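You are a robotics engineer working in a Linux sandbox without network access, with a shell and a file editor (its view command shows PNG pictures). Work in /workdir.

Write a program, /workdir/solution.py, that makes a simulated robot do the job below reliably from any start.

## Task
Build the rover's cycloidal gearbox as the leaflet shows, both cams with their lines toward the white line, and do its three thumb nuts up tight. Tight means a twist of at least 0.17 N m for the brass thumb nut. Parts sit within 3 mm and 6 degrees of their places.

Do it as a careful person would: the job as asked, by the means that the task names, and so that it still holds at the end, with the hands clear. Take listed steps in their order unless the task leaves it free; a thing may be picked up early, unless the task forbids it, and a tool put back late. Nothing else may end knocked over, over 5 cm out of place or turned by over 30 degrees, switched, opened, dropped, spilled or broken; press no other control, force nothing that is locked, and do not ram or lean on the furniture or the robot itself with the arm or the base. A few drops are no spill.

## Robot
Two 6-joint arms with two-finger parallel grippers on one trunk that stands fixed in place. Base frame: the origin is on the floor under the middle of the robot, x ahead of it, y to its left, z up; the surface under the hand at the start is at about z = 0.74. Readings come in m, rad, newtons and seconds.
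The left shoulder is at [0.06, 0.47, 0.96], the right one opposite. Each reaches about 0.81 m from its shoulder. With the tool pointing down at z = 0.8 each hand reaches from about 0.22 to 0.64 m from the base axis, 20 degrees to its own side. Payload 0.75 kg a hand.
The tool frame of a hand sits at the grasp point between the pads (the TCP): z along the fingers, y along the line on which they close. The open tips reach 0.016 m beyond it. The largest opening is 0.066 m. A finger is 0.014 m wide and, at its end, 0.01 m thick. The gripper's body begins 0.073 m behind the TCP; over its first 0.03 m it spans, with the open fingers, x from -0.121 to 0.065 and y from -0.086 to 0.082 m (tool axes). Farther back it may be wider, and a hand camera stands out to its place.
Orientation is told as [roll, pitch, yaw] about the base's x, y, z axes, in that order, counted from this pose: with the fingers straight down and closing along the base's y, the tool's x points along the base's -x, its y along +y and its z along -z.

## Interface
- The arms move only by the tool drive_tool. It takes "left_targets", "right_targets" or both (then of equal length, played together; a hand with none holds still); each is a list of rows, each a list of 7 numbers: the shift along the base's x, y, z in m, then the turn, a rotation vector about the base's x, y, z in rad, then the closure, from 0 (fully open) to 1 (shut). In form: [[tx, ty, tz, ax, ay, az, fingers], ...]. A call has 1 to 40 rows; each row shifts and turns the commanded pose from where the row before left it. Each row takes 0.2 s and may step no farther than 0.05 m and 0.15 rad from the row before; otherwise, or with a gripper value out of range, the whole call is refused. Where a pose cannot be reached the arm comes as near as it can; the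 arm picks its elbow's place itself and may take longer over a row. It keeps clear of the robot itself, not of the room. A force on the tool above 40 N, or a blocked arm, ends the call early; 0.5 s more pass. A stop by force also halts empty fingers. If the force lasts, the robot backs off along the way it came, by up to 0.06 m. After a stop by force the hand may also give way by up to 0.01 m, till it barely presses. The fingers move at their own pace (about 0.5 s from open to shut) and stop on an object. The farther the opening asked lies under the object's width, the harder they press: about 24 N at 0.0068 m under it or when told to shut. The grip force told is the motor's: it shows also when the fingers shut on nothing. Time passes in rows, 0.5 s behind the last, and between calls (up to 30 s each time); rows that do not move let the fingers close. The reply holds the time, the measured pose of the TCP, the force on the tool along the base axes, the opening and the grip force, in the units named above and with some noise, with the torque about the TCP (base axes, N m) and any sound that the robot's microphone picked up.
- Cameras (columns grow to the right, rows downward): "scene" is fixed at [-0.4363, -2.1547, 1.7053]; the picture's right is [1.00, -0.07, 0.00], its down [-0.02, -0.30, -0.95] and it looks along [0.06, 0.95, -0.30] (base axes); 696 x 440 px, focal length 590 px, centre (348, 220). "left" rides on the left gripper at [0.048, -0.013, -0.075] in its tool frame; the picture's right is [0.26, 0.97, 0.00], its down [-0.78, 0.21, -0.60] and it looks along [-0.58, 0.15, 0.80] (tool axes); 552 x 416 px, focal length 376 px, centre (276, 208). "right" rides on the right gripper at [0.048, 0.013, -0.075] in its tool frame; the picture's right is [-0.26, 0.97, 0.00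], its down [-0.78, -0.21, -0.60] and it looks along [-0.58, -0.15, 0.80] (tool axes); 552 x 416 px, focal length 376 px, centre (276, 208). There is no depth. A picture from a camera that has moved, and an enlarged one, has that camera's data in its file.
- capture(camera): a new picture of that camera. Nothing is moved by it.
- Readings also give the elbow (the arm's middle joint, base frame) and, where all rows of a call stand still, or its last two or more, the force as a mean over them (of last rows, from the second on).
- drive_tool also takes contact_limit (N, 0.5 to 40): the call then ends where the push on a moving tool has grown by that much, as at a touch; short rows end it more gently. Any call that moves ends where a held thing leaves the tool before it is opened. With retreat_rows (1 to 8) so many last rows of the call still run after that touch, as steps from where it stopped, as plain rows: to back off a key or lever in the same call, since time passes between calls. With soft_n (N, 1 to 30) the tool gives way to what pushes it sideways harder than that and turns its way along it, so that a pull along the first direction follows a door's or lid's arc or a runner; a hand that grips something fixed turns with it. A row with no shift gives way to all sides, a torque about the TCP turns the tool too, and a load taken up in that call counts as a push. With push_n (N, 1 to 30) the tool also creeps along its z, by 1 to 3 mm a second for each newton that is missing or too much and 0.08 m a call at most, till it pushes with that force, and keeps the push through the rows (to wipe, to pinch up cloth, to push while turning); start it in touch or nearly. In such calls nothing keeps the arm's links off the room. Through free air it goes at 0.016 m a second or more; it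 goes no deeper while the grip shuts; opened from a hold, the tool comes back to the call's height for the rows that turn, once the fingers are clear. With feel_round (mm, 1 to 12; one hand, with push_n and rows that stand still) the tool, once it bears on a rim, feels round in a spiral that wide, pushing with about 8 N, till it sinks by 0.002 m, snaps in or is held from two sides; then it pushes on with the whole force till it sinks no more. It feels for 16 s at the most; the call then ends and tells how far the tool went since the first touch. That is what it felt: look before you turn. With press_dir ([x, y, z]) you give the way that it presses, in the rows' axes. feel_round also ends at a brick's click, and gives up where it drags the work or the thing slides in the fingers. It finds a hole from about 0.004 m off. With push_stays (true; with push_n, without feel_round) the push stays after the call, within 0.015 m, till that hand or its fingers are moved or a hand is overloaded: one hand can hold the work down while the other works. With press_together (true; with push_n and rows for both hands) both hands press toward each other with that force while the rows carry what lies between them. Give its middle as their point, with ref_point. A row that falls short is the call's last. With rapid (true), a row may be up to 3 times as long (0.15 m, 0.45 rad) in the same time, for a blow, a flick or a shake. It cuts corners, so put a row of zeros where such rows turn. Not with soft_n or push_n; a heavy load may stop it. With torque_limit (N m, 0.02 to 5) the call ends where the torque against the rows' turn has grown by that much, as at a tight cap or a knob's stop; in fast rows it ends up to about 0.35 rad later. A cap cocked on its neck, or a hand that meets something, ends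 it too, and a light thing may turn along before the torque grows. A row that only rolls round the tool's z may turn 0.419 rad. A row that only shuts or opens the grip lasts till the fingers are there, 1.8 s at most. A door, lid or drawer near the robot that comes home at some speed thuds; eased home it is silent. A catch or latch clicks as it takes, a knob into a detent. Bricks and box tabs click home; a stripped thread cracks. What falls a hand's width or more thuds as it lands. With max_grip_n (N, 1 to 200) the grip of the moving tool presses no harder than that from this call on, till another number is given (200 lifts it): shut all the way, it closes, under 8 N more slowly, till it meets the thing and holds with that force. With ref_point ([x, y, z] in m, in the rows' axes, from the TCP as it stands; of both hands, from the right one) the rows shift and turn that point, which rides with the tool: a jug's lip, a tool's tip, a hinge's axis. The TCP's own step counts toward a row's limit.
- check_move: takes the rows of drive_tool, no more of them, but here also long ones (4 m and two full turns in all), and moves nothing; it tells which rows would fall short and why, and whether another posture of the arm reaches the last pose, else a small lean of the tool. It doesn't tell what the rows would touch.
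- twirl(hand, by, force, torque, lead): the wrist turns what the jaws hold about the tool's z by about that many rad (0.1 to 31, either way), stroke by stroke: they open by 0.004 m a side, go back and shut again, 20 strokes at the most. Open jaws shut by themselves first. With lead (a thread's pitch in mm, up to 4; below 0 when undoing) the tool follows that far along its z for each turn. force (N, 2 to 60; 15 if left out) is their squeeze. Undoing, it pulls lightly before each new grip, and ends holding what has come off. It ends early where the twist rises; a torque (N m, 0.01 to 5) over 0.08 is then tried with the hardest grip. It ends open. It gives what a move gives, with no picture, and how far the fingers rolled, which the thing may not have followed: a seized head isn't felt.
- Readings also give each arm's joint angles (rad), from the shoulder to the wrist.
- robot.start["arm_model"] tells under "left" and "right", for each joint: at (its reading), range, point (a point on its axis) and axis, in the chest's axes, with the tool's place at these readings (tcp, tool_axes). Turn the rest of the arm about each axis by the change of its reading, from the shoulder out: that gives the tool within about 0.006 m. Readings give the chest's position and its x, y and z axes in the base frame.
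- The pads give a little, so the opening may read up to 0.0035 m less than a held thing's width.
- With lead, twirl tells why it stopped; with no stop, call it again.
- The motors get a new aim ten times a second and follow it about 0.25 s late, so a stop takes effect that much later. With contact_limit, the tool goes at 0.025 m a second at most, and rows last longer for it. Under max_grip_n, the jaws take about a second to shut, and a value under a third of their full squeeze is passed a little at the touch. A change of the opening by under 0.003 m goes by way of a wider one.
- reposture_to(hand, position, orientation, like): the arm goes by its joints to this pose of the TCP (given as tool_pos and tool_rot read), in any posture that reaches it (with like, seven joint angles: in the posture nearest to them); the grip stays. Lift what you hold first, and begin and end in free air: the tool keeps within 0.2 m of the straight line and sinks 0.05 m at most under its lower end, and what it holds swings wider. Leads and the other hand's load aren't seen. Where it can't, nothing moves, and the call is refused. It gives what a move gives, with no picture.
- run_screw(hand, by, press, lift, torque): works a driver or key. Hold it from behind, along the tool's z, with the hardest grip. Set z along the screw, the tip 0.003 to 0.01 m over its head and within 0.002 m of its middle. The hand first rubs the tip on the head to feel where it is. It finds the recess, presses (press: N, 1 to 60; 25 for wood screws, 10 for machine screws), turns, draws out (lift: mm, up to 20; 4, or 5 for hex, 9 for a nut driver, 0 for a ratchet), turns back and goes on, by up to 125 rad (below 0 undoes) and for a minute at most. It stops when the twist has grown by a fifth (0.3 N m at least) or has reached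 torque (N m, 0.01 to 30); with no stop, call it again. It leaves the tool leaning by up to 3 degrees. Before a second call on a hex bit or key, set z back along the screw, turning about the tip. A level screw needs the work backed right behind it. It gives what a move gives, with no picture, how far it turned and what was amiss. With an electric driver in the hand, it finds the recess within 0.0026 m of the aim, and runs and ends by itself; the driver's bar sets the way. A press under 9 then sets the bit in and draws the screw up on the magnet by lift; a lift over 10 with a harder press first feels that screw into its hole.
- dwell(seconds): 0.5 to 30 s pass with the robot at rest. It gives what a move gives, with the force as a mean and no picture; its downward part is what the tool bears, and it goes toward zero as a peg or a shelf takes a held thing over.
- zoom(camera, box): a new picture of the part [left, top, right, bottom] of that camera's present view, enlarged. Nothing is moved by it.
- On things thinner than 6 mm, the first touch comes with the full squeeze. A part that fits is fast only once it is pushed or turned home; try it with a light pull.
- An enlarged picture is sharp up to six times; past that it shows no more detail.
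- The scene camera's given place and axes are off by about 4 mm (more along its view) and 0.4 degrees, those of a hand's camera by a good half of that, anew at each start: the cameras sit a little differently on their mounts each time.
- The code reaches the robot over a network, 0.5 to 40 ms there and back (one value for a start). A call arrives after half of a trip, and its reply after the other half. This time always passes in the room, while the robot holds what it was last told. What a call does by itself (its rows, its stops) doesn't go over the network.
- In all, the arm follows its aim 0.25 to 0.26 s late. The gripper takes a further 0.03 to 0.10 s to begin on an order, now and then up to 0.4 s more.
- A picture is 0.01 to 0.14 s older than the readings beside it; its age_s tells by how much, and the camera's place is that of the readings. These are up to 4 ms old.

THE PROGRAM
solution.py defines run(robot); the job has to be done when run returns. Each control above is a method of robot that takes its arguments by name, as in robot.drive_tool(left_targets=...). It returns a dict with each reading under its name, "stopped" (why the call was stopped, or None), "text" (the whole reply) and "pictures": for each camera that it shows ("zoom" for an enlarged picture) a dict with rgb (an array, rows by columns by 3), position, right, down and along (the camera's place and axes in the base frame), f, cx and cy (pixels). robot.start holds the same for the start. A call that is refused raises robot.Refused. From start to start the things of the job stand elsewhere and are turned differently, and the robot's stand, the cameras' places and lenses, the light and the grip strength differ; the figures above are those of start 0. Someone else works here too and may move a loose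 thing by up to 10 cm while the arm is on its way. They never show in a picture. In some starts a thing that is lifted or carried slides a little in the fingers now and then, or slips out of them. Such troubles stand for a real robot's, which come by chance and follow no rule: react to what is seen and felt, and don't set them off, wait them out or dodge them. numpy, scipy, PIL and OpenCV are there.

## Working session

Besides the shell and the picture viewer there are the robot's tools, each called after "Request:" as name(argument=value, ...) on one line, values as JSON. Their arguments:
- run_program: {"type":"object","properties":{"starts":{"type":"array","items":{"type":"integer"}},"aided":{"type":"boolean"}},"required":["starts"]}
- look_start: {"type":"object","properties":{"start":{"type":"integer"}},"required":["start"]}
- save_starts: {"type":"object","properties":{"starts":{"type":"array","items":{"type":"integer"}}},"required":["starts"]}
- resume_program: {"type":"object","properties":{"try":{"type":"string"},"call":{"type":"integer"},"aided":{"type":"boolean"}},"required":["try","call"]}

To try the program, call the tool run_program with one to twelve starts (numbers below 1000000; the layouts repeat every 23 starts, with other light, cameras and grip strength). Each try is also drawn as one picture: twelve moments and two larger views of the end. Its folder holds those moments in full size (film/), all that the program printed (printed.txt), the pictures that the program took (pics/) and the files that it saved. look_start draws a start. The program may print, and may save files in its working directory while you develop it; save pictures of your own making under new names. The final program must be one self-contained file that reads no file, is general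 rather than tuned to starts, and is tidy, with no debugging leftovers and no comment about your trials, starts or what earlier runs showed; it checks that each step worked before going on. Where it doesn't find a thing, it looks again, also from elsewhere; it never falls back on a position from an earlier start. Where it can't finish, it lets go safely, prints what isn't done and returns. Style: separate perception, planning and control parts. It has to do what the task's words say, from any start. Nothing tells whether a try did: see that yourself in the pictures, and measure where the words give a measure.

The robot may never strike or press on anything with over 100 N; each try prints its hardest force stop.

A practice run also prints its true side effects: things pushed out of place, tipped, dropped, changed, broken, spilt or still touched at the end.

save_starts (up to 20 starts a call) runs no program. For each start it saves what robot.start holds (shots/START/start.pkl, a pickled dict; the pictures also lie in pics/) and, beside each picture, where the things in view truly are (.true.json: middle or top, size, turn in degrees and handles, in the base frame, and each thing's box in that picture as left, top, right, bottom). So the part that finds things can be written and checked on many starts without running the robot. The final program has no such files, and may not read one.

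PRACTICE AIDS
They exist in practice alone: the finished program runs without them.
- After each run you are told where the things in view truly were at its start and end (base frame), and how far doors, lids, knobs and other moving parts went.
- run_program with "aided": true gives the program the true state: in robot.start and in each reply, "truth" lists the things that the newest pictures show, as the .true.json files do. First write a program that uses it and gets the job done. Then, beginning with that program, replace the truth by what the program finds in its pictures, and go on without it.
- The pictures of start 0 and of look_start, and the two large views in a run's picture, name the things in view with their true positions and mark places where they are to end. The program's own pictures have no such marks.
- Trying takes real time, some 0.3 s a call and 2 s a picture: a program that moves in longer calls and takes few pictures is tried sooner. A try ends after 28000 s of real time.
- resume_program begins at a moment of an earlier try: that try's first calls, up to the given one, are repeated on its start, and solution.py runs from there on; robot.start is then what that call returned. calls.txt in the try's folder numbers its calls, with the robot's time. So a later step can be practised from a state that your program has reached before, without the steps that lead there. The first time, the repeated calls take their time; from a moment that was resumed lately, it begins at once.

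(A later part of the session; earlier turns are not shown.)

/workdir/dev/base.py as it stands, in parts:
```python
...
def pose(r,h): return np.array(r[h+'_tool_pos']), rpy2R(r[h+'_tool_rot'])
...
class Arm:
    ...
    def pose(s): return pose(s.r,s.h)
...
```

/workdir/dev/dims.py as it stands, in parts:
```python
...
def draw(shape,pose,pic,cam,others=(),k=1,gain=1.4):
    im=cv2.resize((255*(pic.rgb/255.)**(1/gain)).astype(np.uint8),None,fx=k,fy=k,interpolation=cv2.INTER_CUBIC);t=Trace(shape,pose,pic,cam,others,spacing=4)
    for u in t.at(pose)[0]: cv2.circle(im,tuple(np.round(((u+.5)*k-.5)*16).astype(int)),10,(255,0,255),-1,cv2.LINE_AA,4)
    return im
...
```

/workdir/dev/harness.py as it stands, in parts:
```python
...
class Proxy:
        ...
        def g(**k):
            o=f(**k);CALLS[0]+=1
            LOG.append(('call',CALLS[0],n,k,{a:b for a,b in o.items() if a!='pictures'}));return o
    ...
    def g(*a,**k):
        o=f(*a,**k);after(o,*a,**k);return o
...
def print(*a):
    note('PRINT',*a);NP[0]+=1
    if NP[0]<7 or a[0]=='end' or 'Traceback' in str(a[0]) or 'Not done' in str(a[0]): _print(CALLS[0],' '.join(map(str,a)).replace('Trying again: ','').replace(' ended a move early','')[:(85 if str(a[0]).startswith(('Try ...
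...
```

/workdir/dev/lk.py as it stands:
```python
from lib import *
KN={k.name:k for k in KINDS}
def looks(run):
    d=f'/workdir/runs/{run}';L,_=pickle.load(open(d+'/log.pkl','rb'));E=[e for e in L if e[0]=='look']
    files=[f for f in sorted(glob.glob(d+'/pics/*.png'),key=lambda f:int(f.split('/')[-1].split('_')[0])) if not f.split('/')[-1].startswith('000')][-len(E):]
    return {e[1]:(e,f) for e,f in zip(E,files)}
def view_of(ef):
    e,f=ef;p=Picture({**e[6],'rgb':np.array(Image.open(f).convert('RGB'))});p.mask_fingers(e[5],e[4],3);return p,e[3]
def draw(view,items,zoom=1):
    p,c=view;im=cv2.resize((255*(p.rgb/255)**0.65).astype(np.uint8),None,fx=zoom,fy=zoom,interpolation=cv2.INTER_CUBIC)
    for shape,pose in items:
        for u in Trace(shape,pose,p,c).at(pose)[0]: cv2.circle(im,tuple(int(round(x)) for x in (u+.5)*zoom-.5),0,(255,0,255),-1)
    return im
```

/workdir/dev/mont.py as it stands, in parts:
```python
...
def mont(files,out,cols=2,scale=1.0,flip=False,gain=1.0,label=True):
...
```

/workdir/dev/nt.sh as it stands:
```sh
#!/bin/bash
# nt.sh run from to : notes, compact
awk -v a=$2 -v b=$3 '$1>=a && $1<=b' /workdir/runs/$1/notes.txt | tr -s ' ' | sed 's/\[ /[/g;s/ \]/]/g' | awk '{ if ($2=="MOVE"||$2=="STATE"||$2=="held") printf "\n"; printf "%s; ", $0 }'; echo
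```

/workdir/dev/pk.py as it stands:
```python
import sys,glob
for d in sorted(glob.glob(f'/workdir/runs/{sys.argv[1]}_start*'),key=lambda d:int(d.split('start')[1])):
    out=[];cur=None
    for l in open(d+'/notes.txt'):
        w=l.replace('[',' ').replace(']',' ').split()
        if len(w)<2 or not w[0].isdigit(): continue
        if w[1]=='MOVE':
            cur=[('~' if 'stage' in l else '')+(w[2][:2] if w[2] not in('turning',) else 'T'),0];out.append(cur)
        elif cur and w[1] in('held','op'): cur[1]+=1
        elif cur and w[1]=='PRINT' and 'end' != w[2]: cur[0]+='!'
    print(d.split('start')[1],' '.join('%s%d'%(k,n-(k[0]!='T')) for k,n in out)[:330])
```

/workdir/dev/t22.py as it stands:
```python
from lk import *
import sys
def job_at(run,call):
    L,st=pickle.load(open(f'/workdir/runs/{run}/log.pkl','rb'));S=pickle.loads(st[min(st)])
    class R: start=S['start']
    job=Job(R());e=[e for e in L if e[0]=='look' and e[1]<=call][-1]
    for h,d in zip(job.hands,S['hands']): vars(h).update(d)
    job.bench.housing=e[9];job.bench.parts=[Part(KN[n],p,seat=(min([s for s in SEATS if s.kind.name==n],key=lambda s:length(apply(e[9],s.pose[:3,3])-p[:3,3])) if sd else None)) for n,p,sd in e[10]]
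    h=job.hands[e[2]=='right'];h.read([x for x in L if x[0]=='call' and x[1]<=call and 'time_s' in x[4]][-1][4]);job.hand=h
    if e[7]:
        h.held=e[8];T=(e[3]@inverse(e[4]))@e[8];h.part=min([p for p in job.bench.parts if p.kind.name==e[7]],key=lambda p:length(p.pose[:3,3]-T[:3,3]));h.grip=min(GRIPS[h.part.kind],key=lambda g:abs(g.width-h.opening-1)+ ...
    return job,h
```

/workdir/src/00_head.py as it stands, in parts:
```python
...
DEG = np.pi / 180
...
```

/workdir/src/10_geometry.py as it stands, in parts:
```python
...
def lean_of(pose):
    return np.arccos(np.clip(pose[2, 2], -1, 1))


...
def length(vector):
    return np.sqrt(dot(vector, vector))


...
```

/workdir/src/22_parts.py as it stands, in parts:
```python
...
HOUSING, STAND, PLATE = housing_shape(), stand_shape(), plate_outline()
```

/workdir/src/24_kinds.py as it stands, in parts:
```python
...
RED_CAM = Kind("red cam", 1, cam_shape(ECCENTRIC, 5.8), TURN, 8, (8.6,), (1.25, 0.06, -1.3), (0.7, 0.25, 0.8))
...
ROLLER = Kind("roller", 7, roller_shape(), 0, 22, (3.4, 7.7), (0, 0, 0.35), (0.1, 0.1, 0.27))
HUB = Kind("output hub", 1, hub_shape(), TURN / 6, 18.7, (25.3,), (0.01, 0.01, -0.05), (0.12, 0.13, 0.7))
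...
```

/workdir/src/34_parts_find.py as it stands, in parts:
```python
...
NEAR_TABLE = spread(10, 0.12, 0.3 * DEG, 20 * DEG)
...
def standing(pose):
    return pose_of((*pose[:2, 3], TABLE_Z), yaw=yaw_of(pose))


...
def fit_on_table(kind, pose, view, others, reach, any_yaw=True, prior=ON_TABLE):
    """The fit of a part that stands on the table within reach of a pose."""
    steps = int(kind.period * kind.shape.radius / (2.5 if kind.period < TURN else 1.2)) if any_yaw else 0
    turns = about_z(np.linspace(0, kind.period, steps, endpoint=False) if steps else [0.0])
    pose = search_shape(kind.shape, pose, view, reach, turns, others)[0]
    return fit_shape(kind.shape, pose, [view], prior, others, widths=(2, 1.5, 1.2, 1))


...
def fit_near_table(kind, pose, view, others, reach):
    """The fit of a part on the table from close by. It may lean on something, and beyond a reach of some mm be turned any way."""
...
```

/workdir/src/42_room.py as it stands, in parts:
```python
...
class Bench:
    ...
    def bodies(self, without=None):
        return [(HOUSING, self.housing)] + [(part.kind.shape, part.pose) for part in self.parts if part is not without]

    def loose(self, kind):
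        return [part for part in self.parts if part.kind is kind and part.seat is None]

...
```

Request:
run_program(starts=[0,2,3,6,7,9,24,27,28,33])

```text
start 0: the program ran to its end; ended at 1867 s after 924 calls; force stops 0; side effects: none; picture: runs/039_start0/film.png
truly, at the start (base frame, m): ball bearing middle [0.329, -0.073, 0.744], turned 72.0 degrees; orange lobed disc middle [0.398, 0.292, 0.744], turned 38.0 degrees; red cam middle [0.395, -0.195, 0.744], turned -34.0 degrees; ball bearing middle [0.514, -0.304, 0.744], turned -61.0 degrees; blue lobed disc middle [0.49, -0.219, 0.744], turned 167.0 degrees; white roller middle [0.478, 0.301, 0.751], turned 126.0 degrees; white roller middle [0.567, 0.367, 0.751], turned 75.0 degrees; white roller middle [0.519, 0.246, 0.751], turned -129.0 degrees; white roller middle [0.321, 0.126, 0.751], turned 136.0 degrees; white roller middle [0.548, 0.123, 0.751], turned -97.0 degrees; white roller middle [0.648, 0.239, 0.751], turned 3.0 degrees; white roller middle [0.373, 0.077, 0.751], turned -170.0 degrees; output hub middle [0.431, 0.158, 0.763], turned -77.0 degrees; green gearbox cover middle [0.402, -0.416, 0.744], turned 160.0 degrees; brass thumb nut middle [0.607, 0.016, 0.748], turned -168.0 degrees; brass thumb nut middle [0.362, 0.18, 0.748], turned 2.0 degrees
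truly, at the end (base frame, m): output hub middle [0.45, -0.049, 0.821], turned -29.0 degrees; green gearbox cover middle [0.456, -0.04, 0.822], turned 150.0 degrees; brass thumb nut middle [0.39, -0.05, 0.834], turned 172.0 degrees
138 18 parts [450.31 -45.47]
282 the roller is no longer where it was seen.
924 end 1866.9 cpu 208 MB 325

start 2: the program ran to its end; ended at 2133 s after 1017 calls; force stops 0; side effects: none; picture: runs/039_start2/film.png
truly, at the start (base frame, m): gold cam middle [0.521, 0.011, 0.744], turned 159.0 degrees; ball bearing middle [0.311, 0.227, 0.744], turned -4.0 degrees; orange lobed disc middle [0.534, 0.255, 0.744], turned 12.0 degrees; red cam middle [0.469, -0.22, 0.744], turned -19.0 degrees; ball bearing middle [0.378, -0.255, 0.744], turned 85.0 degrees; blue lobed disc middle [0.304, -0.284, 0.744], turned -112.0 degrees; white roller middle [0.367, 0.311, 0.751], turned -167.0 degrees; white roller middle [0.435, 0.126, 0.751], turned 0.0 degrees; white roller middle [0.327, 0.167, 0.751], turned 9.0 degrees; white roller middle [0.288, -0.142, 0.751], turned 135.0 degrees; white roller middle [0.514, -0.056, 0.751], turned -162.0 degrees; white roller middle [0.522, 0.334, 0.751], turned 3.0 degrees; output hub middle [0.315, 0.073, 0.763], turned -178.0 degrees; green gearbox cover middle [0.498, -0.336, 0.744], turned -99.0 degrees; brass thumb nut middle [0.531, -0.146, 0.748], turned 50.0 degrees; brass thumb nut middle [0.281, -0.359, 0.748], turned 124.0 degrees
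truly, at the end (base frame, m): white roller middle [0.37, -0.124, 0.807], turned -96.0 degrees; output hub middle [0.4, -0.1, 0.821], turned 149.0 degrees; green gearbox cover middle [0.389, -0.101, 0.822], turned -90.0 degrees; brass thumb nut middle [0.34, -0.1, 0.834], turned -126.0 degrees; brass thumb nut middle [0.43, -0.048, 0.834], turned -7.0 degrees; brass thumb nut middle [0.43, -0.152, 0.834], turned -74.0 degrees
122 18 parts [397.16 -94.15]
618 the right arm: stopped in row 9 (right hand): the held thing left the tool; the comma
1017 end 2133.2 cpu 270 MB 341

start 3: the program ran to its end; ended at 1022 s after 453 calls; force stops 0; side effects: none; picture: runs/039_start3/film.png
truly, at the start (base frame, m): gold cam middle [0.406, 0.128, 0.744], turned 10.0 degrees; ball bearing middle [0.575, 0.052, 0.744], turned -144.0 degrees; orange lobed disc middle [0.641, 0.266, 0.744], turned 17.0 degrees; red cam middle [0.492, -0.303, 0.744], turned -90.0 degrees; ball bearing middle [0.349, -0.394, 0.744], turned 139.0 degrees; blue lobed disc middle [0.328, -0.157, 0.744], turned -130.0 degrees; white roller middle [0.669, 0.096, 0.751], turned 40.0 degrees; white roller middle [0.393, 0.172, 0.751], turned 180.0 degrees; white roller middle [0.435, 0.023, 0.751], turned -65.0 degrees; white roller middle [0.596, -0.038, 0.751], turned 68.0 degrees; white roller middle [0.446, 0.087, 0.751], turned -63.0 degrees; white roller middle [0.531, 0.167, 0.751], turned 27.0 degrees; white roller middle [0.468, 0.225, 0.751], turned 84.0 degrees; output hub middle [0.342, -0.029, 0.763], turned 32.0 degrees; green gearbox cover middle [0.546, -0.419, 0.744], turned -64.0 degrees; brass thumb nut middle [0.5, -0.212, 0.748], turned -102.0 degrees
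truly, at the end (base frame, m): ball bearing middle [0.499, -0.098, 0.808], turned 120.0 degrees; orange lobed disc middle [0.499, -0.103, 0.8], turned -29.0 degrees; red cam middle [0.499, -0.098, 0.808], turned -80.0 degrees; ball bearing middle [0.499, -0.103, 0.8], turned -150.0 degrees; blue lobed disc middle [0.5, -0.098, 0.808], turned -89.0 degrees; white roller middle [0.53, -0.124, 0.807], turned 107.0 degrees; white roller middle [0.463, -0.091, 0.807], turned 92.0 degrees; white roller middle [0.5, -0.138, 0.807], turned -18.0 degrees; white roller middle [0.596, -0.038, 0.751], turned 68.0 degrees; white roller middle [0.517, -0.066, 0.807], turned -62.0 degrees; white roller middle [0.537, -0.092, 0.807], turned -36.0 degrees; white roller middle [0.483, -0.066, 0.807], turned 85.0 degrees; output hub middle [0.342, -0.029, 0.763], turned 32.0 degrees; green gearbox cover middle [0.546, -0.419, 0.744], turned -64.0 degrees; brass thumb nut middle [0.348, -0.245, 0.748], turned -103.0 degrees; gearbox leaflet middle [0.818, -0.114, 0.873], turned -83.0 degrees
97 18 parts [ 499.05 -106.48]
99 the roller is no longer where it was seen.
431 there is no room to take hold of the roller.
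432 there is no room to take hold of the roller.
433 there is no room to take hold of the roller.
435 there is no room to take hold of the roller.
453 Not done the roller could not be fitted

start 6: the program ran to its end; ended at 1632 s after 777 calls; force stops 0; side effects: none; picture: runs/039_start6/film.png
truly, at the start (base frame, m): ball bearing middle [0.382, 0.226, 0.744], turned 31.0 degrees; orange lobed disc middle [0.236, -0.019, 0.744], turned 8.0 degrees; red cam middle [0.235, -0.152, 0.744], turned -43.0 degrees; ball bearing middle [0.351, 0.173, 0.744], turned -103.0 degrees; blue lobed disc middle [0.479, -0.147, 0.744], turned -53.0 degrees; white roller middle [0.268, 0.318, 0.751], turned -163.0 degrees; white roller middle [0.397, 0.274, 0.751], turned 4.0 degrees; white roller middle [0.513, 0.293, 0.751], turned 148.0 degrees; white roller middle [0.387, 0.363, 0.751], turned -27.0 degrees; output hub middle [0.533, 0.044, 0.763], turned -148.0 degrees; green gearbox cover middle [0.395, -0.323, 0.744], turned -25.0 degrees; brass thumb nut middle [0.278, 0.052, 0.748], turned -142.0 degrees; brass thumb nut middle [0.332, 0.291, 0.748], turned -104.0 degrees; brass thumb nut middle [0.285, -0.091, 0.748], turned -63.0 degrees; gearbox leaflet middle [0.696, -0.005, 0.873], turned -94.0 degrees
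truly, at the end (base frame, m): orange lobed disc middle [0.4, -0.002, 0.8], turned 89.0 degrees; blue lobed disc middle [0.4, 0.003, 0.808], turned -31.0 degrees; white roller middle [0.37, -0.024, 0.807], turned -99.0 degrees; output hub middle [0.4, 0.0, 0.821], turned -151.0 degrees; green gearbox cover middle [0.388, 0.0, 0.822], turned -90.0 degrees; brass thumb nut middle [0.34, 0.0, 0.834], turned 124.0 degrees
90 18 parts [400.22   0.99]
777 end 1631.6 cpu 186 MB 274

start 7: the program ran to its end; ended at 1993 s after 943 calls; force stops 0; side effects: none; picture: runs/039_start7/film.png
truly, at the start (base frame, m): gold cam middle [0.538, 0.048, 0.744], turned 42.0 degrees; ball bearing middle [0.455, 0.174, 0.744], turned 10.0 degrees; orange lobed disc middle [0.249, 0.114, 0.744], turned -106.0 degrees; red cam middle [0.456, -0.286, 0.744], turned -20.0 degrees; ball bearing middle [0.312, -0.316, 0.744], turned -124.0 degrees; blue lobed disc middle [0.261, -0.166, 0.744], turned 90.0 degrees; white roller middle [0.337, 0.231, 0.751], turned -95.0 degrees; white roller middle [0.291, 0.238, 0.751], turned -32.0 degrees; white roller middle [0.31, 0.294, 0.751], turned 162.0 degrees; white roller middle [0.393, 0.042, 0.751], turned -70.0 degrees; white roller middle [0.434, 0.314, 0.751], turned 150.0 degrees; white roller middle [0.46, 0.038, 0.751], turned -62.0 degrees; white roller middle [0.529, 0.13, 0.751], turned 55.0 degrees; output hub middle [0.541, -0.038, 0.763], turned -91.0 degrees; green gearbox cover middle [0.432, -0.457, 0.744], turned -67.0 degrees; brass thumb nut middle [0.327, 0.076, 0.748], turned -170.0 degrees
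truly, at the end (base frame, m): white roller middle [0.37, -0.124, 0.807], turned 179.0 degrees; white roller middle [0.4, -0.138, 0.807], turned 136.0 degrees; output hub middle [0.4, -0.1, 0.821], turned -90.0 degrees; green gearbox cover middle [0.389, -0.101, 0.822], turned -90.0 degrees; brass thumb nut middle [0.34, -0.1, 0.834], turned 132.0 degrees; brass thumb nut middle [0.43, -0.048, 0.834], turned 88.0 degrees; brass thumb nut middle [0.43, -0.152, 0.834], turned -123.0 degrees
103 18 parts [400.48 -98.25]
338 the fingers do not get down beside the roller.
943 end 1993.4 cpu 264 MB 282

start 9: the program ran to its end; ended at 481 s after 191 calls; force stops 0; side effects: none; picture: runs/039_start9/film.png
truly, at the start (base frame, m): gold cam middle [0.351, 0.038, 0.744], turned -59.0 degrees; ball bearing middle [0.379, -0.08, 0.744], turned -158.0 degrees; orange lobed disc middle [0.525, 0.405, 0.744], turned 57.0 degrees; red cam middle [0.608, -0.127, 0.744], turned 27.0 degrees; ball bearing middle [0.537, -0.115, 0.744], turned -133.0 degrees; blue lobed disc middle [0.403, -0.229, 0.744], turned 87.0 degrees; white roller middle [0.454, 0.359, 0.751], turned 22.0 degrees; white roller middle [0.372, 0.25, 0.751], turned 106.0 degrees; white roller middle [0.407, 0.324, 0.751], turned 169.0 degrees; white roller middle [0.374, 0.204, 0.751], turned 27.0 degrees; white roller middle [0.434, 0.407, 0.751], turned 80.0 degrees; white roller middle [0.572, 0.242, 0.751], turned -76.0 degrees; white roller middle [0.527, 0.319, 0.751], turned -152.0 degrees; output hub middle [0.432, 0.471, 0.763], turned -92.0 degrees; green gearbox cover middle [0.517, -0.291, 0.744], turned 90.0 degrees; brass thumb nut middle [0.598, 0.369, 0.748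], turned -17.0 degrees
truly, at the end (base frame, m): gold cam middle [0.5, 0.048, 0.8], turned -92.0 degrees; ball bearing middle [0.499, 0.048, 0.8], turned -137.0 degrees; orange lobed disc middle [0.499, 0.048, 0.8], turned 30.0 degrees; red cam middle [0.608, -0.127, 0.744], turned 27.0 degrees; ball bearing middle [0.537, -0.115, 0.744], turned -133.0 degrees; blue lobed disc middle [0.403, -0.229, 0.744], turned 87.0 degrees; output hub middle [0.432, 0.471, 0.763], turned -92.0 degrees; green gearbox cover middle [0.517, -0.291, 0.744], turned 90.0 degrees; gearbox leaflet middle [0.775, 0.02, 0.873], turned -97.0 degrees
105 18 parts [497.87  50.72]
170 there is no room to take hold of the red cam.
171 there is no room to take hold of the red cam.
173 there is no room to take hold of the red cam.
174 there is no room to take hold of the red cam.
175 there is no room to take hold of the red cam.
191 Not done the red cam could not be fitted

start 24: the program ran to its end; ended at 2458 s after 1264 calls; force stops 0; side effects: none; picture: runs/039_start24/film.png
truly, at the start (base frame, m): gold cam middle [0.549, -0.134, 0.744], turned 163.0 degrees; orange lobed disc middle [0.321, 0.289, 0.744], turned -61.0 degrees; red cam middle [0.401, 0.188, 0.744], turned 38.0 degrees; ball bearing middle [0.368, -0.289, 0.744], turned 153.0 degrees; blue lobed disc middle [0.489, -0.212, 0.744], turned 93.0 degrees; white roller middle [0.451, 0.128, 0.751], turned -108.0 degrees; white roller middle [0.56, 0.127, 0.751], turned 87.0 degrees; white roller middle [0.644, 0.238, 0.751], turned -99.0 degrees; white roller middle [0.475, 0.312, 0.751], turned 172.0 degrees; white roller middle [0.373, 0.015, 0.751], turned -149.0 degrees; white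 roller middle [0.525, 0.119, 0.751], turned 98.0 degrees; white roller middle [0.44, 0.212, 0.751], turned -47.0 degrees; output hub middle [0.516, 0.239, 0.763], turned -120.0 degrees; green gearbox cover middle [0.55, -0.373, 0.744], turned -162.0 degrees; brass thumb nut middle [0.367, -0.048, 0.748], turned -79.0 degrees; brass thumb nut middle [0.422, 0.283, 0.748], turned -63.0 degrees
truly, at the end (base frame, m): orange lobed disc middle [0.5, -0.002, 0.8], turned 91.0 degrees; blue lobed disc middle [0.499, 0.001, 0.808], turned 90.0 degrees; white roller middle [0.484, 0.034, 0.807], turned -126.0 degrees; white roller middle [0.517, 0.034, 0.807], turned -85.0 degrees; white roller middle [0.463, 0.008, 0.807], turned 167.0 degrees; white roller middle [0.5, -0.038, 0.807], turned -90.0 degrees; white roller middle [0.537, 0.009, 0.807], turned 85.0 degrees; output hub middle [0.5, 0.0, 0.821], turned -90.0 degrees; green gearbox cover middle [0.505, 0.01, 0.822], turned 150.0 degrees; brass thumb nut middle [0.53, -0.052, 0.834], turned -152.0 degrees; brass thumb nut middle [0.53, 0.052, 0.834], turned -74.0 degrees; brass thumb nut middle [0.44, 0.0, 0.834], turned -79.0 degrees
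99 18 parts [500.99  -4.49]
122 the fingers do not get down beside the thumb nut.
1264 end 2457.6 cpu 292 MB 279

start 27: the program ran to its end; ended at 1706 s after 831 calls; force stops 0; side effects: none; picture: runs/039_start27/film.png
truly, at the start (base frame, m): gold cam middle [0.514, -0.139, 0.744], turned 120.0 degrees; ball bearing middle [0.517, 0.305, 0.744], turned 77.0 degrees; orange lobed disc middle [0.608, 0.346, 0.744], turned -136.0 degrees; red cam middle [0.576, -0.065, 0.744], turned 103.0 degrees; ball bearing middle [0.326, -0.233, 0.744], turned -58.0 degrees; blue lobed disc middle [0.59, -0.155, 0.744], turned -34.0 degrees; white roller middle [0.386, 0.344, 0.751], turned 66.0 degrees; white roller middle [0.367, 0.144, 0.751], turned 104.0 degrees; white roller middle [0.405, 0.146, 0.751], turned -99.0 degrees; white roller middle [0.392, 0.187, 0.751], turned -65.0 degrees; white roller middle [0.65, 0.107, 0.751], turned -21.0 degrees; white roller middle [0.502, 0.175, 0.751], turned 115.0 degrees; white roller middle [0.312, 0.378, 0.751], turned -18.0 degrees; output hub middle [0.412, 0.452, 0.763], turned 39.0 degrees; green gearbox cover middle [0.488, -0.375, 0.744], turned -36.0 degrees; brass thumb nut middle [0.626, 0.246, 0.748], turned 41.0 degrees
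truly, at the end (base frame, m): orange lobed disc middle [0.45, -0.002, 0.8], turned -152.0 degrees; blue lobed disc middle [0.451, 0.002, 0.808], turned 28.0 degrees; white roller middle [0.42, -0.024, 0.807], turned -110.0 degrees; output hub middle [0.45, 0.0, 0.821], turned -32.0 degrees; green gearbox cover middle [0.439, 0.0, 0.822], turned -91.0 degrees; brass thumb nut middle [0.39, 0.0, 0.834], turned -137.0 degrees
99 18 parts [444.8    0.96]
159 the red cam is no longer where it was seen.
831 end 1706.1 cpu 220 MB 287

start 28: the program ran to its end; ended at 2436 s after 1261 calls; force stops 0; side effects: none; picture: runs/039_start28/film.png
truly, at the start (base frame, m): gold cam middle [0.507, 0.317, 0.744], turned -7.0 degrees; ball bearing middle [0.319, -0.024, 0.744], turned -19.0 degrees; orange lobed disc middle [0.528, 0.162, 0.744], turned -102.0 degrees; red cam middle [0.511, -0.175, 0.744], turned 24.0 degrees; ball bearing middle [0.382, 0.198, 0.744], turned 167.0 degrees; blue lobed disc middle [0.587, 0.053, 0.744], turned -120.0 degrees; white roller middle [0.439, 0.364, 0.751], turned 36.0 degrees; white roller middle [0.385, 0.343, 0.751], turned 54.0 degrees; white roller middle [0.555, 0.354, 0.751], turned 91.0 degrees; white roller middle [0.352, 0.425, 0.751], turned 160.0 degrees; white roller middle [0.344, 0.143, 0.751], turned 124.0 degrees; white roller middle [0.308, 0.042, 0.751], turned 147.0 degrees; output hub middle [0.491, 0.258, 0.763], turned 169.0 degrees; green gearbox cover middle [0.388, -0.284, 0.744], turned 126.0 degrees; brass thumb nut middle [0.444, 0.132, 0.748], turned -64.0 degrees; brass thumb nut middle [0.361, -0.128, 0.748], turned 85.0 degrees
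truly, at the end (base frame, m): blue lobed disc middle [0.45, 0.002, 0.808], turned -153.0 degrees; white roller middle [0.48, -0.024, 0.807], turned -171.0 degrees; white roller middle [0.487, 0.008, 0.807], turned 57.0 degrees; white roller middle [0.467, 0.034, 0.807], turned 66.0 degrees; output hub middle [0.45, 0.0, 0.821], turned 149.0 degrees; green gearbox cover middle [0.455, 0.01, 0.822], turned 150.0 degrees; brass thumb nut middle [0.48, 0.052, 0.834], turned -101.0 degrees; brass thumb nut middle [0.39, 0.0, 0.834], turned 150.0 degrees
99 18 parts [452.08  -6.38]
122 the ball bearing is no longer where it was seen.
421 the right arm: stopped in row 9 (right hand): the held thing left the tool; the comma
1261 end 2436.3 cpu 264 MB 305

start 33: the program ran to its end; ended at 3039 s after 1578 calls; force stops 0; side effects: none; picture: runs/039_start33/film.png
truly, at the start (base frame, m): gold cam middle [0.509, 0.3, 0.744], turned 17.0 degrees; ball bearing middle [0.657, 0.125, 0.744], turned -75.0 degrees; orange lobed disc middle [0.481, 0.191, 0.744], turned 85.0 degrees; red cam middle [0.561, -0.203, 0.744], turned 47.0 degrees; ball bearing middle [0.368, -0.128, 0.744], turned 96.0 degrees; blue lobed disc middle [0.467, -0.206, 0.744], turned 22.0 degrees; white roller middle [0.514, 0.391, 0.751], turned -92.0 degrees; white roller middle [0.469, 0.259, 0.751], turned 55.0 degrees; white roller middle [0.412, 0.082, 0.751], turned 39.0 degrees; white roller middle [0.589, 0.252, 0.751], turned 141.0 degrees; white roller middle [0.355, 0.076, 0.751], turned 112.0 degrees; white roller middle [0.418, 0.25, 0.751], turned 106.0 degrees; output hub middle [0.664, -0.073, 0.763], turned 172.0 degrees; green gearbox cover middle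 [0.654, -0.352, 0.744], turned -148.0 degrees; brass thumb nut middle [0.354, -0.279, 0.748], turned -101.0 degrees; brass thumb nut middle [0.385, -0.048, 0.748], turned 31.0 degrees
truly, at the end (base frame, m): orange lobed disc middle [0.499, -0.001, 0.8], turned -29.0 degrees; blue lobed disc middle [0.5, 0.002, 0.808], turned 150.0 degrees; white roller middle [0.484, 0.035, 0.807], turned -147.0 degrees; white roller middle [0.517, 0.034, 0.807], turned 72.0 degrees; white roller middle [0.47, -0.024, 0.807], turned 48.0 degrees; output hub middle [0.499, 0.0, 0.821], turned 150.0 degrees; green gearbox cover middle [0.505, 0.01, 0.822], turned 150.0 degrees; brass thumb nut middle [0.44, 0.001, 0.834], turned -148.0 degrees; brass thumb nut middle [0.53, 0.052, 0.834], turned 18.0 degrees
150 18 parts [497.7    4.58]
447 the output hub is not where it was seen.
490 the right arm: stopped in row 9 (right hand): the held thing left the tool; the comma
504 the right arm: stopped in row 9 (right hand): the held thing left the tool; the comma
1207 the right arm: stopped in row 9 (right hand): the held thing left the tool; the comma
1217 the thumb nut is not where it was seen.
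1578 end 3039.2 cpu 363 MB 317
```

```bash
cd /workdir; python dev/pk.py 039; for d in runs/039_start* ; do awk -v d=$(basename $d) '$2=="MOVE"{m=$3" "$4" "$5" "$6" "$7} /left the tool/{match($0,/row [0-9]+/); print d,$1,m,substr($0,RSTART,RLENGTH)}' $d/notes.txt; done; dev/nt.sh 039_start3 97 104 | cut -c1-400;  dev/nt.sh 039_start9 155 171 | cut -c1-500; dev/nt.sh 039_start33 430 520 | cut -c1-420
```

```text
0 go3 ba1 ~or1 or3 re2 ba2 bl2 ro1 ro!-1 ro1 ro2 ro1 ro1 ro1 ro1 ou1 co1 th3 T10 th1 T26 ~th1 th2 T8
2 ~go1 go2 ba3 ~or-1 ~or1 or-1 or2 re2 ba1 bl2 ro3 ro1 ro2 ~ro1 ro3 ro1 ~ro1 ro2 ~ro1 ro1 ou1 co1 th3 T8 th!0 th1 T8 th1 T13
3 ~ro!-1 ~go1 go3 ba1 ~or1 or2 re2 ~ba1 ba1 bl4 ro1 ro1 ~ro1 ro1 ~ro1 ro1 ~ro1 ro1 ~ro1 ro!!!!!!!!!!!!!!!!!!!!!1
6 go2 ba2 or2 re2 ba1 bl2 ro1 ro2 ro2 ro1 ro1 ro1 ro3 ou2 co1 th1 T8 th1 T10 th1 T8
7 ~go1 go3 ba5 ~or1 or3 re3 ba1 bl6 ro2 ro!-1 ro1 ro1 ~ro1 ro3 ro1 ~ro1 ro1 ~ro1 ro1 ou1 co2 th5 T8 th2 T8 th4 T10
9 go2 ba1 or3 ~re!!!!!!!!!!!!!!!!!!!!-1
24 ~th!-1 ~th-1 ~th-1 ~go1 go2 ba1 ~or1 or3 re3 ba1 bl3 ro1 ro2 ro2 ro1 ro1 ro1 ro1 ou1 co1 th5 T33 th2 T35 ~th-1 ~th1 th1 T22
27 go3 ba1 or2 ~re!-1 ~re1 re2 ba1 bl3 ro1 ro1 ro1 ro1 ro1 ro1 ro1 ou4 co3 th2 T18 th1 T17 th1 T8
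28 go3 ba!-1 ba1 or3 re3 ba1 ~bl1 bl2 ro1 ro3 ro2 ro1 ro1 ro1 ro1 ou3 co1 th!0 th-1 th1 T28 th4 T35 th2 T11
33 go2 ba3 ~or1 or2 ~re1 re5 re-1 ba1 bl2 ro1 ro1 ro3 ro1 ro1 ro1 ro1 ~ou!-1 ~ou1 ou1 co!0 co!0 co4 th2 T37 ~th1 th2 T38 th!0 th!-1 th1 T!5 T!1 T!19 T9
039_start2 618 thumb nut right tilt 6 row 9
039_start28 421 thumb nut right tilt 6 row 9
039_start33 490 cover right tilt 18 cost row 9
039_start33 504 cover right tilt 18 cost row 9
039_start33 1207 thumb nut right tilt 12 row 9
97 LOOKAT [343. -393. 740.]; 97 STOCK cov(550,-415)0.98 ora(645,258)0.96 thu(653,-130)0.94 gol(408,122)1.00 bal(577,46)0.94 red(486,-303)0.96 blu(326,-160)0.99 rol(436,17)0.89 thu(342,-245)0.94 rol(533,160)0.90 thu(495,-212)0.92 rol(671,87)0.87 rol(448,81)0.85 rol(472,218)0.84 rol(596,-46)0.88 out(339,-34)0.92 rol(395,167)0.82 bal(343,-398)0.79; 97 PRINT 18 parts [499.05 -106.48]; 
97 STATE; 
97 MOVE roller right tilt 30 cost 15.76 w 16.00 stage [597. -46.] t=239; 99 locate 0.00 0 [-0. -0. 0.] 0.0 ; 99 PRINT Trying again: the roller is no longer where it was seen.; 
100 MOVE gold cam left tilt 0 cost 1.93 w 17.20 stage [409. 122.] t=236; 104 locate 0.88 324 [-0.56 -0.02 0.01] -1.2 ; 104 locate 0.95 376 [0.27 0.18 -0.01] 1.6 ; 104 locate 0.99 269 [-0.12 0.23 -0.09] -0.4 ; 
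155 opening 0.00 57.30 32.60; 
156 held 0.99 796 [-1.28 -0.05 -0.19] [-0.05 -0.11 0.15]; 
158 held 0.99 796 [0.13 -0.01 -0.14] [-0.02 0.05 -0.]; 158 housing [-0.21 0.01 0.] [-0.01 0.07 -0.08]; 160 inch [0.63 -0.84 2.87] [0.34 -0.55 -0.09]; 161 inch [0.28 1.3 -0.72] [0.02 -0.25 0.03]; 
162 held 1.00 795 [0.01 -0.01 -0.02] [-0.01 0.03 -0.01]; 162 housing [-0.19 0.29 0.06] [-0.04 0.05 0.01]; 163 inch [-0.62 0.43 -2.32] [0.68 -0.22 -0.13]; 163 sink [-0.8 0.68 1.39]; 
164 held 0.95 795 [-0. -0. -0.02] [-0.01 0.01 -0.01]; 164 housing [-0.16 0.16 0.11] [-0.07 0.09 -0.01]; 165 opening 60.70 61.10 0.10; 167 housing [-0.18 -0.02 0.13] [-0.03 0.02 -0.06]; 167 INSPECT orange disc 0.99 799 [-0.44 0.37 -0.12] [0.05 0.02 -0.15]; 
167 STATE 3; 
167 MOVE red cam right tilt 18 cost 2.70 w 17.20 stage [604. -126.] t=267; 170 locate 0.96 251 [3.65 0.22 -3.96] 6.4 ; 170 PRINT Trying again: there is no room to take hold of the red cam.; 171 PRINT Trying again: there is no room to take hold of the red cam.; 
430 locate 0.92 375 [0.04 -0.29 0.] 0.3 ; 431 inch [-0.19 -0.11 -0.08] [0.02 0.37 -0.16]; 432 opening 0.00 15.20 32.80; 
433 held 0.89 281 [-0.67 0.09 0.13] [-0.04 -0.21 0.01]; 
435 held 0.93 270 [0.26 -0.02 -0.04] [-0.05 0.32 0.02]; 435 housing [0.26 0.24 0.05] [0.14 0.03 0.15]; 436 inch [-0.44 0.52 -0.04] [0.39 0.81 -0.03]; 437 sink [-0.38 0.03 1.16]; 438 opening 18.50 18.60 0.00; 441 housing [0.29 0.21 -0.78] [0.31 0.09 0.38]; 441 INSPECT roller 0.91 333 [-0.1 0.12 -0.39] [-0.17 0.31 5.2]; 
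441 STATE 13; 
441 MOVE output hub right tilt 48 cost 5.41 w 18.90 stage [662. -67.] t=735; 444 locate 0.00 0 [-0. 0. 0.] 0.0 ; 444 locate 0.68 375 [1.46 1.12 0.5] -2.2 ; 447 locate 0.51 393 [1.41 0.79 -0.1] 0.1 ; 447 PRINT Trying again: the output hub is not where it was seen.; 
448 MOVE output hub right tilt 48 cost 6.58 w 18.90 stage [664. -66.] t=945; 451 locate 0.00 0 [0. 0. 0.] 0.0 ; 451 locate 0.77 392 [-0.7 -0.62 -0.06] -1.3 ; 453 locate 0.60 433 [0.56 0.51 -0.21] 2.2 ; 454 inch [0.49 0.95 3.31] [0.41 -0.51 0.08]; 455 inch [-0. 1.02 1.57] [0.4 -0.41 0.05]; 456 opening 0.00 18.20 32.90; 
457 held 0.76 646 [0.43 -0.22 -1.5] [0.87 -0.62 -0.12]; 
459 held 0.71 640 [0.49 0.1 -0.05] [-0.11 0.48 0.18]; 462 opening 21.40 21.10 0.10; 
463 MOVE output hub left tilt 18 cost 1.26 w 18.90 seat [394. 155.] t=931; 466 locate 0.85 694 [-0.43 -0.11 0.4] 2.6 ; 468 locate 0.81 622 [-0.42 -0. 0.03] 0.2 ; 469 inch [0.12 -1.31 0.08] [-0.51 0.64 0.2]; 471 opening 0.00 18.40 32.60; 
472 held 0.84 534 [-1.14 0.66 -0.12] [-0.62 -0.04 0.17]; 
474 held 0.83 559 [1.28 -0.11 3.93] [0.47 -1.04 0.88]; 474 housing [-0.01 0.26 -0.19] [-0.2 0.03 0.03]; 475 inch [-2.39 1.52 -3.86] [-0.41 0.45 -0.02]; 477 sink [-1.75 -0.05 1.6]; 478 opening 21.40 21.10 0.00; 480 housing [0.04 0.36 -0.14] [-0.22 0.06 -0.03]; 480 INSPECT output hub 0.78 536 [-1.34 0.51 1.13] [0.31 0.29 3.52]; 
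480 STATE 14; 
480 MOVE cover right tilt 18 cost 1.18 w 18.00 seat [662. -359.] t=978; 483 locate 0.90 1162 [0.2 5.11 0.43] 0.3 ; 486 locate 0.92 702 [-0.05 -0.16 -0.16] -0.0 ; 487 inch [0.24 0.07 0.03] [0.13 0.19 -0.38]; 488 opening 0.00 17.30 32.90; 
489 held 0.95 455 [-0.05 0.57 -2.79] [-0.33 0.09 -0.41]; 490 PRINT Trying again: the right arm ended a move early: stopped in row 9 (right hand): the held thing left the tool; the commanded pose is now the measured one.; 492 opening 0.00 0.10 26.20; 493 opening 6.10 5.90 0.00; 496 LOOKAT [616. -283. 740.]; 496 LOOKFOR cover [616.04 -283.01] cover [660.15 -384.42] False; 
496 MOVE cover right tilt 18 cost 1.18 w 18.00 seat [660. -384.] t=1042; 498 locate 0.91 1197 [1.16 1.4 0.52] -0.0 ; 500 locate 0.90 722 [0.18 0.43 -0.25] -0.1 ; 501 inch [-0.21 0.33 0.02] [0.33 0.32 -0.24]; 502 opening 0.00 17.00 32.40; 
503 held 0.97 452 [0.25 0.1 -0.55] [-0.01 -0.28 -0.25]; 504 PRINT Trying again: the right arm ended a move early: stopped in row 9 (right hand): the held thing left the tool; the commanded pose is now the measured one.; 506 opening 0.00 0.00 25.30; 507 opening 6.00 5.90 0.10; 510 LOOKAT [635. -375. 740.]; 510 LOOKFOR cover [635.11 -374.79] cover [660.51 -389.88] False; 
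510 MOVE cover right tilt 18 cost 1.19 w 18.00 seat [661. -390.] t=1070; 512 locate 0.92 1201 [1.49 0.23 0.49] -0.0 ; 514 locate 0.91 705 [-0.91 0.78 -0.22] -0.0 ; 515 inch [1.78 -0.06 1.81] [0.14 0.28 -0.16]; 516 inch [0.72 0.16 1.59] [0.22 0.48 -0.03]; 517 opening 0.00 17.30 32.60; 
518 held 0.96 456 [0.44 0.17 -0.25] [0. -0.37 -0.38]; 
520 held 0.96 453 [0.22 0.08 -0.06] [-0.12 0.06 0.01]; 520 housing [0.19 0.49 0.09] [0.06 -0.12 0.02]; 
```

```bash
cd /workdir/dev; cat > t23.py <<'E'
from t22 import *
ims=[]
for run,c,kind in (('039_start9',170,RED_CAM),('039_start3',99,ROLLER),('039_start33',447,HUB)):
    ef=looks(run)[c];v=view_of(ef);e=ef[0]
    P=min([p for n,p,s in e[10] if n==kind.name],key=lambda p:length(p[:3,3]-v[1][:3,3]))
    job,h=job_at(run,c);part=min(job.bench.loose(kind),key=lambda p:length(p.pose[:3,3]-P[:3,3]))
    f=fit_on_table(kind,standing(P),v,job.bench.bodies(part),14,True,NEAR_TABLE);g=fit_near_table(kind,P,v,job.bench.bodies(part),14)
    print(f.score,f.count,f.pose[:3,3],g.score,g.pose[:3,3],lean_of(g.pose)/DEG,h.offsets)
    ims.append(draw(v,[(kind.shape,f.pose),(HOUSING,e[9])]))
mont(ims,'/workdir/pics/a.png',3,label=False)
E
python t23.py
```

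```text
0.676 250 [ 604.93 -126.79  739.93] 0.9641434262948207 [ 607.87 -125.65  736.04] 0.7213471515621122 [-0.    0.01 -0.    0.    0.01 -0.03]
0.0 0 [450.81  14.58 740.  ] 0.0 [450.81  14.58 740.  ] 0.0 [-0.01  0.   -0.   -0.01  0.03 -0.03]
0.4722114775069102 395 [665.38 -64.63 740.17] 0.5126014774220313 [665.   -64.79 740.38] 0.2879785861560513 [ 0.   -0.    0.    0.01 -0.01  0.05]
```

View /workdir/pics/a.png

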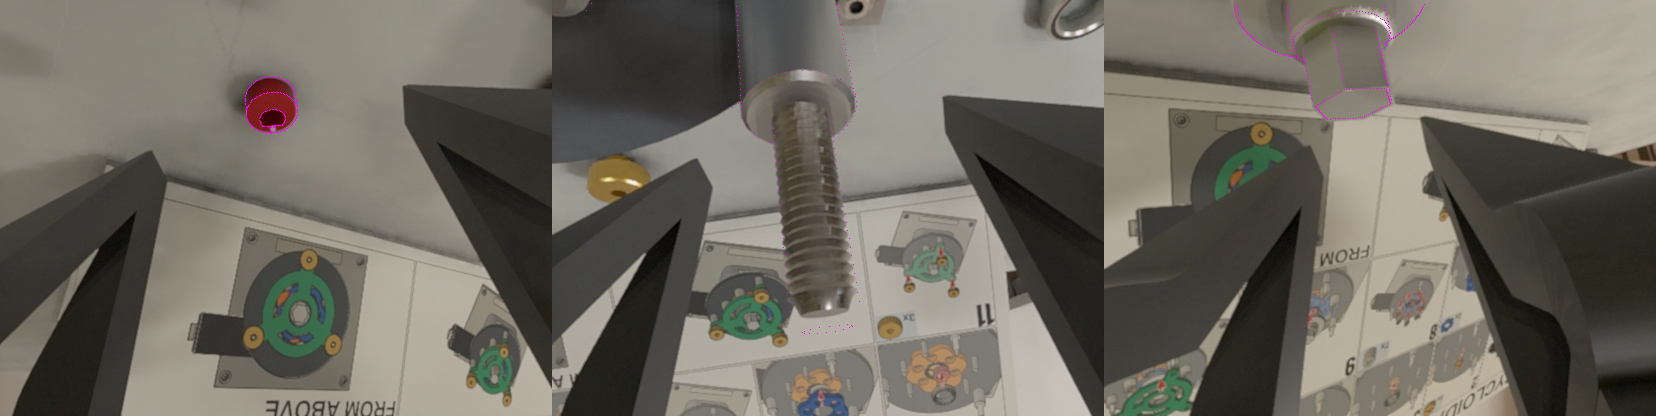

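```bash
cd /workdir; cat > dev/ns.py <<'E'
import sys,glob,re
for d in sorted(glob.glob(f'/workdir/runs/{sys.argv[1]}_start*'),key=lambda d:int(d.split('start')[1])):
    G=[]
    for l in open(d+'/notes.txt'):
        w=l.replace('[',' ').replace(']',' ').split()
        if len(w)<2: continue
        if w[1]=='MOVE' and w[2]=='turning': G.append(dict(h=w[3][0]+w[5]+':'+w[7],op=[],tw=[],z=[],t=0,p=''))
        elif w[1]=='MOVE' and G: G.append(None)
        elif G and G[-1]:
            g=G[-1]
            if w[1]=='op': g['op'].append(float(w[2]))
            if w[1]=='tw': g['tw'].append(float(w[2]))
            if w[1]=='INSPECT': g['z'].append(float(w[8]))
            if w[1]=='stroke': g['t']=float(w[-1])
            if w[1]=='PRINT' and w[2]!='end': g['p']+=' '.join(w[4:])[-40:]
    for g in G:
        if g and g['op']:
            f=sorted(g['op'])[len(g['op'])//2]
            print(d.split('start')[1],g['h'],'n%d t%.1f z%s f%d'%(len(g['op']),g['t'],','.join('%.1f'%z for z in g['z'][:1]+g['z'][-2:]),f*100),' '.join('%d'%round((t-f)*100) for t in g['tw'][-14:]),g['p'])
E
python dev/ns.py 039
```

```text
0 r0:307 n10 t7.2 z8.6,2.7,1.0 f10 17 12 22 17 9 8 11 13 14 17 28 22 27 21 
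0 l24:105 n26 t6.9 z6.7,0.7,0.8 f10 7 20 5 5 10 20 9 15 24 19 12 19 24 23 
0 r0:315 n8 t6.0 z6.9,1.7,1.0 f10 0 -2 3 11 19 18 22 25 25 20 10 14 10 11 
2 r0:307 n8 t5.9 z7.5,2.1,1.0 f10 2 -1 -1 -3 -3 1 10 8 24 31 31 30 29 20 
2 r0:307 n8 t5.9 z7.2,2.4,1.7 f9 3 2 2 1 2 17 23 17 28 33 26 19 5 2 
2 r0:315 n13 t10.3 z0.0,-0.5,-0.2 f11 -4 -2 0 -10 -4 -2 -1 -5 3 2 2 4 -1 -1 
6 r0:307 n8 t5.9 z7.5,2.1,1.3 f12 1 -2 3 3 5 11 20 22 26 32 18 11 2 5 
6 l0:307 n10 t7.5 z7.0,0.7,0.8 f10 16 22 31 25 18 12 7 11 9 13 18 22 23 27 
6 l0:315 n8 t6.0 z7.0,2.3,1.4 f9 3 3 2 9 14 21 19 22 28 33 27 19 9 2 
7 r0:307 n8 t5.9 z7.2,2.1,1.5 f11 -2 2 2 -2 -5 23 8 13 18 29 16 29 25 26 
7 r0:307 n8 t5.9 z7.0,1.7,0.5 f9 3 3 -3 8 7 16 17 22 28 29 31 22 16 13 
7 r0:315 n10 t7.1 z6.8,1.2,1.1 f12 13 35 27 16 2 4 24 21 18 9 11 8 16 22 
24 r36:127 n33 t10.8 z6.3,0.2,0.4 f14 -14 -4 15 35 12 -3 -3 13 31 10 -5 -15 12 30 
24 l30:112 n35 t10.1 z5.5,-0.4,-0.1 f9 19 24 8 12 14 28 6 1 19 28 10 18 6 27 
24 r12:112 n22 t6.2 z6.8,1.1,0.7 f10 -7 -3 -6 -3 -6 1 -2 11 22 28 17 19 28 28 
27 r12:142 n18 t6.5 z6.5,0.3,0.5 f9 -1 -1 -1 14 16 13 14 20 24 10 11 20 20 32 
27 l12:150 n17 t6.4 z6.2,0.3,0.6 f10 0 3 15 5 13 24 24 14 13 5 19 21 26 13 
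27 l0:315 n8 t6.0 z7.3,1.8,1.8 f11 4 4 2 11 13 17 22 25 27 30 28 25 21 8 
28 r12:150 n28 t10.8 z0.3,0.5,0.1 f11 -5 -2 -2 -5 -3 -4 0 1 -4 -3 -6 -2 -7 -1 
28 l12:120 n35 t10.8 z6.2,0.3,0.3 f11 2 7 2 0 3 7 -2 -1 5 9 1 -4 5 14 
28 r0:315 n11 t8.1 z7.0,1.0,-0.8 f11 11 20 18 7 7 15 11 14 19 17 19 22 16 6 
33 r30:112 n37 t10.7 z6.2,0.5,0.8 f10 13 32 5 8 12 22 12 11 13 28 7 20 20 32 
33 l24:112 n38 t11.0 z5.8,0.1,0.1 f10 8 20 5 15 23 28 5 13 14 28 9 12 20 27 
33 l18:135 n5 t1.1 z0.1,0.1,0.2 f8 -3 -1 1 0 3 4 -1 3 2 0 -1 -4 0 -2 a nut does not show on its stud.
33 l18:135 n1 t0.0 z0.0,0.0,0.1 f7  a nut does not show on its stud.
33 l18:135 n19 t7.5 z0.0,0.2,-0.2 f10 -3 1 -3 -2 -1 -5 -8 -5 -1 -4 -2 -3 -1 3 a nut does not show on its stud.
33 l18:135 n9 t10.8 z0.2,0.2,-0.0 f10 -2 2 1 2 -1 2 0 1 -4 -4 -1 -4 -2 1 
```

```bash
cd /workdir; dev/nt.sh 039_start28 418 440 | cut -c1-500; dev/nt.sh 039_start33 1205 1232 | cut -c1-420; grep -n "MOVE\|LOOKFOR" runs/039_start2/notes.txt | tail -7 | cut -c1-110
```

```text
418 inch [-0.27 -0.3 0.01] [-0.29 0.18 -0.2]; 419 opening 0.00 23.80 22.50; 
420 held 0.94 205 [-0.6 -0.01 -1.04] [0.32 -0.67 -0.03]; 421 PRINT Trying again: the right arm ended a move early: stopped in row 9 (right hand): the held thing left the tool; the commanded pose is now the measured one.; 423 opening 0.00 0.00 17.20; 424 opening 6.00 6.00 0.00; 427 LOOKAT [440. -81. 740.]; 429 LOOKAT [440. -81. 740.]; 429 LOOKFOR thumb nut [440.34 -80.88] thumb nut [324.15 -166.26] False; 
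429 MOVE thumb nut right tilt 6 cost 0.37 w 24.40 seat [324. -166.] t=853; 431 locate 0.75 259 [-3.92 -0.93 -0.74] -3.8 LEAN 5; 
431 MOVE thumb nut right tilt 6 cost 0.39 w 24.40 seat [320. -167.] t=860; 434 locate 0.75 261 [0.83 -2.49 0.64] 13.4 ; 436 locate 0.71 260 [-0.18 0.18 -0.06] 13.3 ; 437 inch [1.31 0.45 0.9] [0.3 -0.7 -0.45]; 438 opening 0.00 23.10 21.90; 
439 held 0.78 194 [0.34 0.39 0.86] [0.5 0.93 -0.07]; 
1205 opening 0.00 23.10 33.10; 
1206 held 0.87 196 [0.12 0.24 -0.03] [-0.13 -0.61 0.02]; 1207 PRINT Trying again: the right arm ended a move early: stopped in row 9 (right hand): the held thing left the tool; the commanded pose is now the measured one.; 1209 opening 0.00 0.00 25.60; 1210 opening 6.00 6.00 0.00; 1213 LOOKAT [414. -192. 740.]; 1213 LOOKFOR thumb nut [414.23 -192.37] thumb nut [426.77 -262.58] False; 
1213 MOVE thumb nut right tilt 12 cost 0.49 w 24.40 seat [427. -263.] t=2342; 1215 locate 0.64 261 [-2.11 -0.95 -0.17] 19.7 ; 1217 locate 0.44 261 [-0.42 -0.17 0.07] 10.8 ; 1217 PRINT Trying again: the thumb nut is not where it was seen.; 
1218 MOVE thumb nut right tilt 12 cost 0.56 w 24.40 seat [425. -264.] t=2356; 1221 locate 0.74 261 [3.38 -2.37 0.16] 17.5 ; 1223 locate 0.69 261 [-0.01 -0.9 -0.2] -2.5 ; 1224 inch [0.56 0.27 0.02] [-0.24 -0.38 0.27]; 1225 opening 0.00 23.80 33.10; 
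1226 held 0.69 217 [-2.39 0.21 2.92] [0.16 -1.1 -0.43]; 
1228 held 0.62 217 [0.1 -0.06 0.23] [0.15 0.6 -0.03]; 1228 housing [-0.07 -0.37 0.44] [-0.26 0.04 0.04]; 1229 inch [-0.73 -1. -4.34] [-1.04 0.52 0.11]; 1229 sink [-0.73 -1. -1.84]; 1231 opening 26.90 26.70 0.00; 
384:512 MOVE turning right tilt 0 span 307
473:609 MOVE thumb nut right tilt 6 cost 0.26 w 24.40 seat [ 528. -137.] t=1285
487:633 LOOKFOR thumb nut [ 499.7  -109.02] thumb nut [493.21 -94.09] False
488:633 MOVE thumb nut right tilt 6 cost 0.28 w 24.40 seat [ 282. -355.] t=1330
502:650 MOVE turning right tilt 0 span 307
598:754 MOVE thumb nut right tilt 0 cost 0.46 w 24.40 seat [493. -94.] t=1598
615:774 MOVE turning right tilt 0 span 315
```

```bash
cd /workdir/dev; cat > t23.py <<'E'
from t22 import *
ims=[]
for run,cs in (('039_start28',(429,431,436)),('039_start33',(1213,1215,1223))):
    K=looks(run)
    for c in cs: ims.append(draw(view_of(K[c]),[]))
mont(ims,'/workdir/pics/a.png',3,label=False)
E
python t23.py
```

```text
(no output)
```

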